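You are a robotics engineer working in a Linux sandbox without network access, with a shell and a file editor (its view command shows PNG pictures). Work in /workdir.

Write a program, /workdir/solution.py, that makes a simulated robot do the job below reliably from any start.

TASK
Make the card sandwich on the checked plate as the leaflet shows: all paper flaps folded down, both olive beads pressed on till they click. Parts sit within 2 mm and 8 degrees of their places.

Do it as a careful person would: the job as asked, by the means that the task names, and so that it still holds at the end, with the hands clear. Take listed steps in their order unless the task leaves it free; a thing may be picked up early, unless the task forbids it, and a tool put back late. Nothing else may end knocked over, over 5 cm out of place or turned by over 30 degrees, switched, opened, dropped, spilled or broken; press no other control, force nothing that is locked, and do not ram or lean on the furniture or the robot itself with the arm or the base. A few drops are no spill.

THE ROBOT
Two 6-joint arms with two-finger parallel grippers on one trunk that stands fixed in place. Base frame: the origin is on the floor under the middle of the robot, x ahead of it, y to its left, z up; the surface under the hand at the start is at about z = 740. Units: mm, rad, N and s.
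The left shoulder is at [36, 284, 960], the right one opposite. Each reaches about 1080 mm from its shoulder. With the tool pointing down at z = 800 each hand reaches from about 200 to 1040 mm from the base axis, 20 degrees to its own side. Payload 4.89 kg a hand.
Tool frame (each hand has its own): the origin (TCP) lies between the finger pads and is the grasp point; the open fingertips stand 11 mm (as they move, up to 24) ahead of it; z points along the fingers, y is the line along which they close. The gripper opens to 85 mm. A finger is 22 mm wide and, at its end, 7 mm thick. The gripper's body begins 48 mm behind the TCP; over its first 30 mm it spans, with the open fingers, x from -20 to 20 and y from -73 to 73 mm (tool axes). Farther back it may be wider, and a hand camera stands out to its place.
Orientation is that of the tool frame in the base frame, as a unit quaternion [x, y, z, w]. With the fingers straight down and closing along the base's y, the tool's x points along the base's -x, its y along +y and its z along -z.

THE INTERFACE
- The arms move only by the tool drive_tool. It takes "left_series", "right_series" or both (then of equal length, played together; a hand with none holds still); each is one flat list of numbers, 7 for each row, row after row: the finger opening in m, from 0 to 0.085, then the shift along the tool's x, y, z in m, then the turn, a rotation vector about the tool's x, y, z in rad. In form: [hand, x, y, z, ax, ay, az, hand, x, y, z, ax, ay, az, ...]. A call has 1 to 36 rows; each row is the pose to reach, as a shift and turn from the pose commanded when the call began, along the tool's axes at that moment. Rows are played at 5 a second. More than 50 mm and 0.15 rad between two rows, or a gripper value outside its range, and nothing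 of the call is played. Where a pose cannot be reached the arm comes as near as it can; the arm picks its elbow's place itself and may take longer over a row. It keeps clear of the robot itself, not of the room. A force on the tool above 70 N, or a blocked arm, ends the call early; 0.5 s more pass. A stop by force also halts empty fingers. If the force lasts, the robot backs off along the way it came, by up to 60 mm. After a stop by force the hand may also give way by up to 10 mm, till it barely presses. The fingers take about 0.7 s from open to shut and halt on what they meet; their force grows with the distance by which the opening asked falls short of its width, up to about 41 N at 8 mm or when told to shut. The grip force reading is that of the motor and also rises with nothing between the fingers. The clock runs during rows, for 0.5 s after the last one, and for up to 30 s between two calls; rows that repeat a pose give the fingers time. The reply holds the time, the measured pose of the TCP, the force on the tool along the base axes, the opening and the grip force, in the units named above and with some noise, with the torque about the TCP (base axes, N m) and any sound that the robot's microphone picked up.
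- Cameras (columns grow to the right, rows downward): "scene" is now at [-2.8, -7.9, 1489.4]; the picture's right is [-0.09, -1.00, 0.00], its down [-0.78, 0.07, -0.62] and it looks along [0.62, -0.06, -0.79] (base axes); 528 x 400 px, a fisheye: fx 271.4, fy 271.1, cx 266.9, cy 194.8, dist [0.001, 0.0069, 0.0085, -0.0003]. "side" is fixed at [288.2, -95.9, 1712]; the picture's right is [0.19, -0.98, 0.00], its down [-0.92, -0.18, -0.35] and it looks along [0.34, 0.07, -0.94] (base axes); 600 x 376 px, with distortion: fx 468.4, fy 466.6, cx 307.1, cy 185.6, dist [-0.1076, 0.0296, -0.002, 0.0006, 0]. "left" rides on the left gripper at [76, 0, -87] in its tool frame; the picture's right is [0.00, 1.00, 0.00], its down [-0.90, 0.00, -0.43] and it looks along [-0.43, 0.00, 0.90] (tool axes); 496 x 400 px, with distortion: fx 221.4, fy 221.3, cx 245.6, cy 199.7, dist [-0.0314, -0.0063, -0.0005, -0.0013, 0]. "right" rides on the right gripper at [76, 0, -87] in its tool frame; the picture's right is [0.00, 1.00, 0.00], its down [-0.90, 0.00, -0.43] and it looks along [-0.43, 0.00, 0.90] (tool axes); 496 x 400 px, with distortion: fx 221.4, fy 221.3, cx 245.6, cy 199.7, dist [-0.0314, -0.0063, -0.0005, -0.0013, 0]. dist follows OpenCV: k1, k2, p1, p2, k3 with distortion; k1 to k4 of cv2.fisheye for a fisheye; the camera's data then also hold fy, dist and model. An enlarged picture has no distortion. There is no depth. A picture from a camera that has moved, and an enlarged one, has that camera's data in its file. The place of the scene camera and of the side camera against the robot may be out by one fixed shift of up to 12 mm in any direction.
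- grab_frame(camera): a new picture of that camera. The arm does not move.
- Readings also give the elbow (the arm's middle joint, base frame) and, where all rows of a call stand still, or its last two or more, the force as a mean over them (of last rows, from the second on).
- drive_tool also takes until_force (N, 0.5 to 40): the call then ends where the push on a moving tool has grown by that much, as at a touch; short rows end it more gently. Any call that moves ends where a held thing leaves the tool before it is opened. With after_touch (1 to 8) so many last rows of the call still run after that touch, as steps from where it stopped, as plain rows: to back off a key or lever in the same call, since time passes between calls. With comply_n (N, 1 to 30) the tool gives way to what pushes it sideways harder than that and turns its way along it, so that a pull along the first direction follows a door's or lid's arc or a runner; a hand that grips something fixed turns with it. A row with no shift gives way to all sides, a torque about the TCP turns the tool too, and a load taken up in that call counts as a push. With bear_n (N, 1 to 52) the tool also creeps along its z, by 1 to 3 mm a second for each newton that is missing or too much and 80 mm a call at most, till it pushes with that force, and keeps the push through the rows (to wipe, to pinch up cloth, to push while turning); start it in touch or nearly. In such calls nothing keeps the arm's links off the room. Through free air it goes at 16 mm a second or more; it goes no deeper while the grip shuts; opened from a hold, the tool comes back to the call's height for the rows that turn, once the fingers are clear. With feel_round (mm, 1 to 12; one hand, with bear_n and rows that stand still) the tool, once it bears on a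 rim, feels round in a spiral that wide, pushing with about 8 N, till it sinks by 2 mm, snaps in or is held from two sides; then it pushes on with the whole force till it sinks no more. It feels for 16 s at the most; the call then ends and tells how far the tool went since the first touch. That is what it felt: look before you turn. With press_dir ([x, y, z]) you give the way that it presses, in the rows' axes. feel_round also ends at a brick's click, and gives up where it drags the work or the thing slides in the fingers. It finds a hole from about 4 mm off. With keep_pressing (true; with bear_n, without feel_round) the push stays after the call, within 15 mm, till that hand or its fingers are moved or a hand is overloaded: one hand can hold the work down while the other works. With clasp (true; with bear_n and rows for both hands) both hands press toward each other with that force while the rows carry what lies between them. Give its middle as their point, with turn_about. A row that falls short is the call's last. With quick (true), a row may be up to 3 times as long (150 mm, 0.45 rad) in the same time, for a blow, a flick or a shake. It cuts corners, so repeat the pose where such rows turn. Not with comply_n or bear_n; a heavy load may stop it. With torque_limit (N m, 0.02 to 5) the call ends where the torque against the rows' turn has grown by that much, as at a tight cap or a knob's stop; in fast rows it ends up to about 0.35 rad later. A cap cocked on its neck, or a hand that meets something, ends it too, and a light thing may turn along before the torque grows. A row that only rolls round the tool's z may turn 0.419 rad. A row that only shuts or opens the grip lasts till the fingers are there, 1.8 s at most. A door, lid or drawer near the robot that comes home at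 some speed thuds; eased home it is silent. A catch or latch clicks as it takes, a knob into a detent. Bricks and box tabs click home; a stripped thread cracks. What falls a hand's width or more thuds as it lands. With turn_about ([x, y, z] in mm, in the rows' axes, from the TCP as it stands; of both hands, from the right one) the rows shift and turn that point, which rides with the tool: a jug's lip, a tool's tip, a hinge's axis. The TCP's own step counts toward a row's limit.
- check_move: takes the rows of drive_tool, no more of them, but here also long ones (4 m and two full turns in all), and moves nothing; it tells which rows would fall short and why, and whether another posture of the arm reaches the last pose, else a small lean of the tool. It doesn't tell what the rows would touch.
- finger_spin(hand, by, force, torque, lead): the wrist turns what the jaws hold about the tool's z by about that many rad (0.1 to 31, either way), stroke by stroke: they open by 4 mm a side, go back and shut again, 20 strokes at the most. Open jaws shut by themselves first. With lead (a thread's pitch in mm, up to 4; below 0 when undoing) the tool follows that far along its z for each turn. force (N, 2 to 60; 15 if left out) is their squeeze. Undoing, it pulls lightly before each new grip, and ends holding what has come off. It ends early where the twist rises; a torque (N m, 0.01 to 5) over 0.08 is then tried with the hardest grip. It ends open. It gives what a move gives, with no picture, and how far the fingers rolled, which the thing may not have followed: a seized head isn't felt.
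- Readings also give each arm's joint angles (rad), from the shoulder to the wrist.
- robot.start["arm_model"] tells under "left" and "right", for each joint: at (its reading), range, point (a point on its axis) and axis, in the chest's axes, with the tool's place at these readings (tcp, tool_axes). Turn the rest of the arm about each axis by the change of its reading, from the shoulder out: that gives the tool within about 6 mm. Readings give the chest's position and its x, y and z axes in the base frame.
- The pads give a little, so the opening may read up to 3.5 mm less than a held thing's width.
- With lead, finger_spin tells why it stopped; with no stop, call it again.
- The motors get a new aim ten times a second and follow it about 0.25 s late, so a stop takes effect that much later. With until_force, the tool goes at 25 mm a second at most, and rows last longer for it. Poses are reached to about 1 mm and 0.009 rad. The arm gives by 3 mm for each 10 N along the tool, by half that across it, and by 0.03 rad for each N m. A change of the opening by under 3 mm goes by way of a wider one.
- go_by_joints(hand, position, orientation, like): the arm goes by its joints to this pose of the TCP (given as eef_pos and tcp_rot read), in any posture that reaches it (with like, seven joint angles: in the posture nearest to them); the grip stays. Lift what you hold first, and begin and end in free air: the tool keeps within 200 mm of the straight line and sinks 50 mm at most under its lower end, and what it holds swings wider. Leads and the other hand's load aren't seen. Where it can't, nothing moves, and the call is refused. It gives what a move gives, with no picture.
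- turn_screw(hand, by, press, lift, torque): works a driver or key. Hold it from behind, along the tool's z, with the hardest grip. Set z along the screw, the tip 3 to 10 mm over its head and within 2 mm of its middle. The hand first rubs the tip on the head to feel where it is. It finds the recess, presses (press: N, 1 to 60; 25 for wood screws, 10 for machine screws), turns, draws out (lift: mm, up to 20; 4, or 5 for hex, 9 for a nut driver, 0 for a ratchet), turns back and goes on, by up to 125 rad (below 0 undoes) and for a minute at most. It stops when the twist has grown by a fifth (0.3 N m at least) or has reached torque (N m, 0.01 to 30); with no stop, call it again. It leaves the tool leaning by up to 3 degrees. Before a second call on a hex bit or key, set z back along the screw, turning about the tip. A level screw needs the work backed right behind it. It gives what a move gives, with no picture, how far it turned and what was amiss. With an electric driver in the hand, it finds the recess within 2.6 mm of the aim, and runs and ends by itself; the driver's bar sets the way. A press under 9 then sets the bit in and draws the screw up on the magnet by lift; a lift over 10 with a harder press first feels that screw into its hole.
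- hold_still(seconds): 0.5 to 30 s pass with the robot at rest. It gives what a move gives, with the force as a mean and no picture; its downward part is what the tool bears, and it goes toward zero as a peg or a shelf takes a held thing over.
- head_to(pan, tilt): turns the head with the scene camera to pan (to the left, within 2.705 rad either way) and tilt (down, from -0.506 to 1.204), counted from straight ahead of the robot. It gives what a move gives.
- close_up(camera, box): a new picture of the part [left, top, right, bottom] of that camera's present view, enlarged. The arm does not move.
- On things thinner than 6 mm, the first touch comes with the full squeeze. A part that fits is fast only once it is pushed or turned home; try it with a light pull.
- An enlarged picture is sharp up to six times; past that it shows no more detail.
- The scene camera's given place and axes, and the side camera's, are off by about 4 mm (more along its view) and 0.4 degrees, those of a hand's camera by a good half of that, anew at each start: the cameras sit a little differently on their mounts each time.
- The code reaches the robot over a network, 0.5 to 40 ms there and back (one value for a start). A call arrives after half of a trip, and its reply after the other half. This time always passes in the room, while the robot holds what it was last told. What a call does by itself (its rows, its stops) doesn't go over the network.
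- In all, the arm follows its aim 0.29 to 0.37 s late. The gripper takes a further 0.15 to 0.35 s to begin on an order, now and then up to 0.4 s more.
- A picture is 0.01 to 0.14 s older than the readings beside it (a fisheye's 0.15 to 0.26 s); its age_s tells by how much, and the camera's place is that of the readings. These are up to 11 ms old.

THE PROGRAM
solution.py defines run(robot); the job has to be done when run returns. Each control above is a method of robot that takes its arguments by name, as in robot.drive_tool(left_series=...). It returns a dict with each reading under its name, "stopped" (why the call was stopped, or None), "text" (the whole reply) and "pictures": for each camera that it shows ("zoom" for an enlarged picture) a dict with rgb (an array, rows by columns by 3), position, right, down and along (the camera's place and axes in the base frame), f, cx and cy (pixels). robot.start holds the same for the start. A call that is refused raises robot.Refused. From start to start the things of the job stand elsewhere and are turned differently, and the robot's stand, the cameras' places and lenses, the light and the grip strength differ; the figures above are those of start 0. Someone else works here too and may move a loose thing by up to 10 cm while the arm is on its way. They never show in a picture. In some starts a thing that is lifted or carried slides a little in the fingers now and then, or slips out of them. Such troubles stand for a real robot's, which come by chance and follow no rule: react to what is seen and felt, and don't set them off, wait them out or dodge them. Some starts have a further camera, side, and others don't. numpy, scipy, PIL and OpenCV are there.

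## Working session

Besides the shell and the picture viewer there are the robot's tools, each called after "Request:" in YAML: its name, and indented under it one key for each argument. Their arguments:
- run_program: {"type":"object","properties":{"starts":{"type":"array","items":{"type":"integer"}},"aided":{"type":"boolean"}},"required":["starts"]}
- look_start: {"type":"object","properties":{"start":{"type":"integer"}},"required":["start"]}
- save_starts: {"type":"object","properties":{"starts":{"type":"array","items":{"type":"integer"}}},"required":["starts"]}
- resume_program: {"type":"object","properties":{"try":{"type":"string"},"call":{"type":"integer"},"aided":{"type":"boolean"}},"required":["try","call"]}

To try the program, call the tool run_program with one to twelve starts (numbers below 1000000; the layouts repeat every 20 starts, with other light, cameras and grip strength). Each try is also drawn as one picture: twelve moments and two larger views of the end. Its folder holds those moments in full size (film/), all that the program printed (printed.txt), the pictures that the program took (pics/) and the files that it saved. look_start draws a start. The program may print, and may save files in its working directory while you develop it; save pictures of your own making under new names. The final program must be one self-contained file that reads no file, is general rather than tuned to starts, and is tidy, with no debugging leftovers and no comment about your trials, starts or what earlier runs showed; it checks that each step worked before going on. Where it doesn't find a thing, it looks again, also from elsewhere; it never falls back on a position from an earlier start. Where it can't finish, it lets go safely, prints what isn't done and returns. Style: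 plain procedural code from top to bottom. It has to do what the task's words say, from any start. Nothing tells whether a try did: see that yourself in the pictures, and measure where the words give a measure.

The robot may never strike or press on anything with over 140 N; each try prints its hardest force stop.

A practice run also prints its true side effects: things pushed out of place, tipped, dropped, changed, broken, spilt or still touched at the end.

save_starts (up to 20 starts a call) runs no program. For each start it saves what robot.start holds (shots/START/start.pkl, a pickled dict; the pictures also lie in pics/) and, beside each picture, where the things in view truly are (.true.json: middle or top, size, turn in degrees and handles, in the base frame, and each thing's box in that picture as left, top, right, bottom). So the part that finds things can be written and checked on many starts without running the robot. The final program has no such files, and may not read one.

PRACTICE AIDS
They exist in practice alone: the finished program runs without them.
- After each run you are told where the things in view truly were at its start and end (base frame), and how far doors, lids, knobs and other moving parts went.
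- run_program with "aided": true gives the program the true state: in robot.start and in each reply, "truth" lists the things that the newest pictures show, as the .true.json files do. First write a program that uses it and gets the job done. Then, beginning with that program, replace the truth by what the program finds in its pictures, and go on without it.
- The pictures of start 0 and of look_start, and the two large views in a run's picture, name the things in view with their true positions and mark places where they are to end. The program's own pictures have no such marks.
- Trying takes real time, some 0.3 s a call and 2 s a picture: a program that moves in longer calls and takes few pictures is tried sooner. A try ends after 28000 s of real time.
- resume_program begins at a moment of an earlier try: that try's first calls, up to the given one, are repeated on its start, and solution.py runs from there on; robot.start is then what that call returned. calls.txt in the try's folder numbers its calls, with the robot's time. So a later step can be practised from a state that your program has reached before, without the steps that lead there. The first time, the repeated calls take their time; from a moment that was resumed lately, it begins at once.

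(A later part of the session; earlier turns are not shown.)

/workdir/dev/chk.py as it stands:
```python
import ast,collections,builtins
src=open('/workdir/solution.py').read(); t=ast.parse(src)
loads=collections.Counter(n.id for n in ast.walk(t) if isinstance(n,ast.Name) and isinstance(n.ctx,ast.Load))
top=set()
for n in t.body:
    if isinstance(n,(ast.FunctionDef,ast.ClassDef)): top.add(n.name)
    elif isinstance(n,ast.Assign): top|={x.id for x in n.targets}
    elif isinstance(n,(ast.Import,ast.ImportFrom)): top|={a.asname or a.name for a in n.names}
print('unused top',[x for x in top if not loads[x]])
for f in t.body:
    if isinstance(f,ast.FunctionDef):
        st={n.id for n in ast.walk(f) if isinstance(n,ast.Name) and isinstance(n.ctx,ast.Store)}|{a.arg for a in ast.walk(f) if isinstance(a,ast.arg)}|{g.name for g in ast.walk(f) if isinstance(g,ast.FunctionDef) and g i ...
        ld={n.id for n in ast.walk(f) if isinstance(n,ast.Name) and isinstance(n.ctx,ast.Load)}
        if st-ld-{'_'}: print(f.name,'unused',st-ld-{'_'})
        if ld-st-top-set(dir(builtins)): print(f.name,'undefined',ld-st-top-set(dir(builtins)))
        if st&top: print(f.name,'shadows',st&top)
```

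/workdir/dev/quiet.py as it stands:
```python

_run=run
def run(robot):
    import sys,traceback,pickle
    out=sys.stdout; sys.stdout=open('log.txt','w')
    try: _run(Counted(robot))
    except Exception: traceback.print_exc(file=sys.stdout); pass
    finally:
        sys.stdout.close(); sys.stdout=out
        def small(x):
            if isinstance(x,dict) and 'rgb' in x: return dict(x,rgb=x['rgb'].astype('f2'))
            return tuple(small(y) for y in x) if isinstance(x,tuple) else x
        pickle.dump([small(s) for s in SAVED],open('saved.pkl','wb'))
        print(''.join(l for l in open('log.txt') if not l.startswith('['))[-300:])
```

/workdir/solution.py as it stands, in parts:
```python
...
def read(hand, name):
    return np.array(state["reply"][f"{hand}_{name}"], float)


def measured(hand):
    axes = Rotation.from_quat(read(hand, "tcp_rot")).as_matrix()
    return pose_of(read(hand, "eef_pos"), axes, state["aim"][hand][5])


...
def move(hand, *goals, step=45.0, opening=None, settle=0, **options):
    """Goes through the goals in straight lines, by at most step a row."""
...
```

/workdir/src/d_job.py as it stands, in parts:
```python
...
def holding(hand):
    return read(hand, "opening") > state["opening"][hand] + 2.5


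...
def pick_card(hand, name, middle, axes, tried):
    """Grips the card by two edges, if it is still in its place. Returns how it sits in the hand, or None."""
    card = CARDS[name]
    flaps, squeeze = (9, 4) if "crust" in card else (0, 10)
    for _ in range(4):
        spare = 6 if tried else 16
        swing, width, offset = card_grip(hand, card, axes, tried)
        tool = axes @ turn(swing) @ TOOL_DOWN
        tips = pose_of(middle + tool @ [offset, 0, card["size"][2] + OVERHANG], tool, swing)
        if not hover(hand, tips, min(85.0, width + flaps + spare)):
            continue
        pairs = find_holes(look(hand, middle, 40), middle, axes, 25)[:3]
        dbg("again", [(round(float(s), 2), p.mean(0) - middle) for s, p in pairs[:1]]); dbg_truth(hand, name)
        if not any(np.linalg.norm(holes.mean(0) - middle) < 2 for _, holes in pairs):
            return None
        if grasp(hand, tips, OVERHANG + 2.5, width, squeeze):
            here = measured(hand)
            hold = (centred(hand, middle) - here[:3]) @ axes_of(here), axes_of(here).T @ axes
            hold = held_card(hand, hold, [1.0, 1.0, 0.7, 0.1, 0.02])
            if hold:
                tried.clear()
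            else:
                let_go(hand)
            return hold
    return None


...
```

```bash
cd /workdir; cat src/a_core.py
```

```text
"""Builds the card sandwich on the checked plate.

The hand cameras are first calibrated on the plate's checks. Each card is found by its two holes and its
colours, gripped by its edges and threaded onto the plate's pins, and the flaps of the two lower bread tiles
are folded in. Last, a bead is pressed onto each pin till it clicks.

Units are mm, rad and N, in the base frame.
A pose is (x, y, z, lean about x, lean about y, yaw); with all angles zero the tool points down.
"""
import itertools
import re

import cv2
import numpy as np
from scipy import ndimage, signal
from scipy.optimize import least_squares
from scipy.spatial.transform import Rotation

UP = np.array([0.0, 0.0, 1.0])
LEVEL = np.eye(3)
SIDE = {"left": 1, "right": -1}
TOOL_DOWN = np.diag([-1.0, 1.0, -1.0])
LENS_PLACE = np.array([75.6, 0.0, -86.5])
LENS_AXES = np.array([[0.0, 1.0, 0.0], [-0.9026, 0.0, -0.4305], [-0.4305, 0.0, 0.9026]]).T

TABLE = 740.0
PLATE_HEIGHT = 25.5
PLATE_RADIUS = 66.0
CHECK = 9.833  # side of one square of the plate's pattern
PIN = np.array([-11.0, 11.0, 0.0])  # the left pin, from the plate's middle; the right one is opposite
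PIN_SPAN = 2 * np.linalg.norm(PIN)
PIN_HEIGHT = 53.0
CLEAR_HEIGHT = TABLE + PLATE_HEIGHT + PIN_HEIGHT + 45
HOLE_RADIUS = 2.75
FLAP_THICKNESS = 0.5
OVERHANG = 8.0  # how far the fingertips reach below a gripped card
MAP_HALF = (260, 290)

# The layers in the leaflet's order. Size: x, y and thickness. Skew: turn of the edges against the holes.
# Tint: log red/green and log blue/green of the middle, then of the rest of the face.
# Crust: log brightness of the flaps against the face. Round: it can be gripped from any side.
CARDS = {
    "pale bread": {"size": (60, 57, 6), "tint": (0.10, -0.02, 0.10, -0.01), "crust": -0.2},
    "lettuce": {"size": (60, 69, 3), "tint": (-0.20, -0.67, -0.22, -0.71), "round": True},
    "ham": {"size": (57, 64, 3), "tint": (0.37, -0.02, 0.34, -0.01), "round": True},
    "cheese": {"size": (54, 54, 3), "tint": (0.22, -1.10, 0.21, -1.07), "skew": 0.105},
    "onion": {"size": (56, 56, 3), "tint": (0.19, 0.18, 0.28, 0.28), "round": True},
    "dark bread": {"size": (60, 57, 6), "tint": (0.10, -0.02, 0.10, -0.01), "crust": -0.7},
    "bacon": {"size": (46, 66, 3), "tint": (0.54, -0.25, 0.51, -0.23)},
    "tomato": {"size": (58, 58, 3), "tint": (1.17, -0.33, 1.21, -0.30), "round": True},
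    "egg": {"size": (56, 62, 3), "tint": (0.32, -1.33, -0.01, -0.02), "round": True},
    "seeded bread": {"size": (60, 57, 6), "tint": (0.21, -0.34, 0.22, -0.35)},
}
# Radius and height of the bead's outline about its middle, from the bored end to the red end.
BEAD = np.array([[5.0, -10.0], [8.0, -6.0], [8.0, 4.0], [4.5, 9.0], [2.6, 10.0]])
CAP_HEIGHT = 9.5

# What is known so far: the newest readings, the commanded poses, the calibration and the plate's pose.
state = {}


class Unfinished(Exception):
    """A step could not be done."""


# ---------------------------------------------------------------- geometry

def turn(angle):
    return Rotation.from_rotvec(UP * angle).as_matrix()


def unit(v):
    return v / np.linalg.norm(v, axis=-1, keepdims=True)


def wrap(angle, period=2 * np.pi):
    return (angle + period / 2) % period - period / 2


def heading(v):
    return np.arctan2(v[1], v[0])


def make_pose(place, yaw=0.0, lean=(0.0, 0.0)):
    return np.array([*place, lean[0], lean[1], yaw], float)


def shifted(pose, shift):
    return pose + np.r_[shift, 0.0, 0.0, 0.0]


def at_height(pose, height):
    return shifted(pose, UP * (height - pose[2]))


def axes_of(pose):
    return Rotation.from_rotvec([pose[3], pose[4], 0.0]).as_matrix() @ turn(pose[5]) @ TOOL_DOWN


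def lean_to(direction):
    """The rotation vector that tips the vertical over to this direction."""
    hinge = np.cross(UP, direction)
    return hinge / max(np.linalg.norm(hinge), 1e-9) * np.arctan2(np.linalg.norm(hinge), direction[2])


def pose_of(place, axes, near_yaw):
    lean = lean_to(-axes[:, 2])
    flat = Rotation.from_rotvec(-lean).as_matrix() @ axes @ TOOL_DOWN
    return make_pose(place, near_yaw + wrap(heading(flat[:, 0]) - near_yaw), lean)


def tip_ahead(opening):
    """How far the fingertips stand ahead of the TCP."""
    return np.interp(opening, [0, 16, 28, 40, 48, 57, 70, 85], [23.9, 24.3, 23.7, 22.5, 21.3, 19.5, 16.1, 11.0])


def behind(pose, distance):
    return shifted(pose, -axes_of(pose)[:, 2] * distance)


# ---------------------------------------------------------------- moving

def read(hand, name):
    return np.array(state["reply"][f"{hand}_{name}"], float)


def measured(hand):
    axes = Rotation.from_quat(read(hand, "tcp_rot")).as_matrix()
    return pose_of(read(hand, "eef_pos"), axes, state["aim"][hand][5])


def track_aim(hand, goal):
    """Keeps up the commanded pose, which rows count from. Returns whether the hand got to its goal."""
    error = measured(hand) - goal
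    reached = not state["reply"]["stopped"] and np.linalg.norm(error[:3]) < 8
    gain = np.repeat([0.4, 0.2], 3) * (np.linalg.norm(read(hand, "force")) < 2)
    if not reached:
        gain[:6 if abs(error[3:]).max() > 0.015 else 3] = 1
    state["aim"][hand] = goal + gain * error
    return reached


def play(hand, poses, openings, **options):
    """Drives through the poses, one a row. Returns False if the hand stopped early or fell short."""
    for first in range(0, len(poses), 20):
        base = state["aim"][hand]
        axes = axes_of(base)
        series = []
        for pose, opening in zip(poses[first:first + 20], openings[first:first + 20]):
            shift = axes.T @ (pose[:3] - base[:3]) / 1000
            series += [opening / 1000, *shift, *Rotation.from_matrix(axes.T @ axes_of(pose)).as_rotvec()]
        reply = state["robot"].drive_tool(**{f"{hand}_series": [float(v) for v in series]}, **options)
        state["reply"], state["opening"][hand] = reply, opening
        state["clicked"] |= bool(re.search(r"^heard.*(snap|click)", reply["text"], re.MULTILINE))
        dbg_call(hand, options)
        if not track_aim(hand, pose):
            return False
    return True


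def move(hand, *goals, step=45.0, opening=None, settle=0, **options):
    """Goes through the goals in straight lines, by at most step a row."""
    poses, last = [], state["aim"][hand]
    for goal in goals:
        way = goal - last
        count = int(max(np.linalg.norm(way[:3]) / step, (np.hypot(*way[3:5]) + abs(way[5])) / 0.14)) + 1
        poses += [last + way * (k + 1) / count for k in range(count)]
        last = goal
    poses += [last] * settle
    opening = state["opening"][hand] if opening is None else opening
    return play(hand, poses, [opening] * len(poses), **options)


def travel(hand, goal, **options):
    """Goes up, across above the pins and down to the goal."""
    corners = [at_height(pose, CLEAR_HEIGHT) for pose in (state["aim"][hand], goal) if pose[2] < CLEAR_HEIGHT]
    return move(hand, *corners, goal, **options)


def set_fingers(hand, opening):
    """Opens or shuts slowly. While they shut, the hand backs off so that the fingertips keep their depth."""
    now = float(np.clip(read(hand, "opening"), 0, 85))
    openings = [*np.linspace(now, opening, int(abs(opening - now) / 5) + 2)[1:], opening]
    rises = [max(0.0, tip_ahead(gap) - tip_ahead(now)) for gap in openings]
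    play(hand, [behind(state["aim"][hand], rise) for rise in rises], openings)


def park(hand):
    here = state["aim"][hand]
    rest = make_pose([450, 420 * SIDE[hand], 1000])
    if np.linalg.norm(here - rest) > 10:
        move(hand, at_height(here, max(here[2], 930)), rest)


def use(hand):
    """Takes the other hand out of this one's way."""
    park("right" if hand == "left" else "left")
    return hand


# ---------------------------------------------------------------- pictures

def camera(picture, fix=np.zeros(7), white=1.0):
    """A picture with its pinhole model, corrected by fix (shift, turn, focal scale) and white balance."""
    axes = Rotation.from_matrix(np.stack([picture["right"], picture["down"], picture["along"]], 1)).as_matrix()
    return {"rgb": (picture["rgb"] / white).astype(np.float32),
            "place": picture["position"] + axes @ fix[:3],
            "axes": axes @ Rotation.from_rotvec(fix[3:6]).as_matrix(),
            "f": picture["f"] * (1 + fix[6]),
            "centre": np.array([picture["cx"], picture["cy"]])}


def project(view, points):
    q = (points - view["place"]) @ view["axes"]
    return q[..., :2] / q[..., 2:] * view["f"] + view["centre"]


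def rays(view, pixels):
    flat = (pixels - view["centre"]) / view["f"]
    return unit(np.concatenate([flat, np.ones_like(flat[..., :1])], -1) @ view["axes"].T)


def on_level(view, pixels, height):
    way = rays(view, pixels)
    return view["place"] + way * (height - view["place"][2]) / way[..., 2:]


def triangulate(views, points):
    """Where the lines of sight through these points meet, and by how much they miss."""
    ways = [unit(point - view["place"]) for view, point in zip(views, points)]
    across = [LEVEL - np.outer(way, way) for way in ways]
    spot = np.linalg.solve(sum(across), sum(a @ view["place"] for a, view in zip(across, views)))
    return spot, max(np.linalg.norm(a @ (spot - view["place"])) for a, view in zip(across, views))


def snap(hand, point, half):
    """An enlarged picture from the hand's camera, reaching half to each side of the point."""
    pose, lens = measured(hand), state["lens"][hand]
    q = ((point - pose[:3]) @ axes_of(pose) - LENS_PLACE) @ LENS_AXES
    flat = q[:2] / q[2]
    pixel = flat * (1 + lens["dist"][0] * flat @ flat) * lens["f"] + [lens["cx"], lens["cy"]]
    reach = np.clip(half * lens["f"] / q[2], 20, 190) * np.array([1.25, 1.0])
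    middle = np.clip(pixel, reach, lens["rgb"].shape[1::-1] - reach)
    box = [round(edge) for edge in (*(middle - reach), *(middle + reach))]
    return state["robot"].close_up(camera=hand, box=box)["pictures"]["zoom"]


def look(hand, point, half):
    return camera(snap(hand, point, half), state["fix"][hand], state["white"][hand])


def viewpoint(point, distance, yaw=0.0, pitch=0.0):
    """The pose from which the hand's camera looks straight at the point."""
    pose = make_pose(point, yaw, turn(yaw)[:2, 1] * pitch)
    return shifted(pose, -axes_of(pose) @ (LENS_PLACE + LENS_AXES[:, 2] * distance))


def look_twice(hand, point, half, outward=0):
    """A stereo pair of the point, from standpoints shifted outward to the hand's own side."""
    views = []
    for aside in (outward - 55, outward + 55):
        travel(hand, make_pose(point + [-20, aside * SIDE[hand], 115]), opening=85, settle=2)
        views.append(look(hand, point, half))
    return views


def lattice(middle, axes, half, grain):
    """Evenly spaced points of a plane; half is one reach, or one for each of its axes."""
    x, y = (np.arange(-count, count + 1) * grain for count in np.round(np.ones(2) * half / grain))
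    return middle + x[:, None, None] * axes[:, 0] + y[None, :, None] * axes[:, 1]


def colours(view, points):
    """The colours that the view shows at a grid of points."""
    pixels = project(view, points).astype(np.float32)
    return cv2.remap(view["rgb"], pixels[..., 0], pixels[..., 1], cv2.INTER_LINEAR, borderMode=cv2.BORDER_REPLICATE)


def tint(rgb):
    """Log red/green and log blue/green, which depend little on the brightness."""
    light = np.log(rgb + 5)
    return light[..., [0, 2]] - light[..., [1]]
```

```bash
cd /workdir; ls runs | tail -40; cat dev/build.sh; cat dev/final.py; cat dev/dbg.py
```

```text
028_start51
028_start52
028_start53
028_start54
028_start55
028_start56
028_start57
028_start58
028_start59
029_start2
030_start3
031_start7
032_start3
033_start44
034_start100
034_start101
034_start102
034_start103
034_start104
034_start105
034_start106
034_start107
034_start108
034_start109
035_start110
035_start111
035_start112
035_start113
035_start114
035_start115
035_start116
035_start117
035_start118
035_start119
036_start115
037_start115
038_start115
039_start115
040_start115
041_start115
cd /workdir; cat src/*.py dev/dbg.py "$@" dev/quiet.py > solution.py; python -m pyflakes solution.py 2>/dev/null; python -c "import ast;ast.parse(open('solution.py').read())"
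import glob,re,ast
s=''.join(open(f).read() for f in sorted(glob.glob('/workdir/src/*.py')))
out=[l for l in s.split('\n') if not re.match(r'\s*(dbg\w*\(|state\["dbg"\])',l)]
s='\n'.join(out).rstrip('\n')+'\n'
assert 'dbg' not in s
ast.parse(s)
open('/workdir/solution.py','w').write(s)
print(len(out),'lines; long:',[(i+1,len(l)) for i,l in enumerate(out) if len(l)>120])


np.set_printoptions(precision=2, suppress=True, linewidth=200)
def dbg(*a):
    print(f"[{state.get('reply',{}).get('clock',0):.0f}]", *[round(float(x),3) if isinstance(x,(float,np.floating)) else x for x in a])
def dbg_call(h, options):
    r=state['reply']; heard=[l for l in r['text'].split('\n') if 'heard' in l]
    if r['stopped'] or heard or options: dbg_st(h,'  call '+str(options))
def dbg_st(h,tag):
    r=state['reply']; m=measured(h)
    dbg(tag,h[0],m[:3],np.degrees(m[3:]),'tip',round(m[2]-tip_ahead(r[h+'_opening']),1),'F',r[h+'_force'],'op',r[h+'_opening'],r[h+'_grasp_force'],(r['stopped'] or '')[:90],[l for l in r['text'].split('\n') if 'heard' in l])
SAVED=[]
def dbg_save(tag,x):
    SAVED.append((tag,x))
def dbg_truth(h,name):
    if 'truth' not in state['robot'].start: return
    r=state['robot'].grab_frame(camera=h); m=measured(h)
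    dbg('     truth',[(np.array(t['centre']),t.get('yaw'),t.get('tilt')) for t in r['truth'] if name in t['name'] and 'flap' not in t['name'] and np.linalg.norm(t['centre']-m[:3])<60],'tcp',m[:3])
class Counted:
    def __init__(s,r): s._r=r; s.n=0; s.start=r.start; s.Refused=r.Refused
    def __getattr__(s,k):
        f=getattr(s._r,k)
        def g(**kw): s.n+=1; return f(**kw)
        return g
def dbg_checkpoint(tag):
    import pickle
    dbg('CHECKPOINT',tag,state['robot'].n)
    pickle.dump({k:v for k,v in state.items() if k not in('robot','maps')},open(f'state_{tag}.pkl','wb'))
```

```bash
cd /workdir; python - <<'E'
p='src/d_job.py'
s=open(p).read()
old='''            for _ in range(4):
                if not holding(hand) or move(hand, end, step=3, until_force=10) or measured(hand)[2] < end[2] + 3:
                    break
            return measured(hand)[2] < touching[2] - 6
'''
new='''            for _ in range(4):
                if holding(hand) and measured(hand)[2] > end[2] + 3:
                    move(hand, end, step=3, until_force=10)
            return measured(hand)[2] < max(touching[2] - 6, end[2] + 3)
'''
assert s.count(old)==1
open(p,'w').write(s.replace(old,new))
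E
cd dev; python final.py; python chk.py; cd ..; diff solution.py dev/final_035.py; cp solution.py dev/final_042.py
```

```text
1058 lines; long: []
unused top ['run']
run undefined {'trouble'}
836,838c836,838
<                 if holding(hand) and measured(hand)[2] > end[2] + 3:
<                     move(hand, end, step=3, until_force=10)
<             return measured(hand)[2] < max(touching[2] - 6, end[2] + 3)
---
>                 if not holding(hand) or move(hand, end, step=3, until_force=10) or measured(hand)[2] < end[2] + 3:
>                     break
>             return measured(hand)[2] < touching[2] - 6
```

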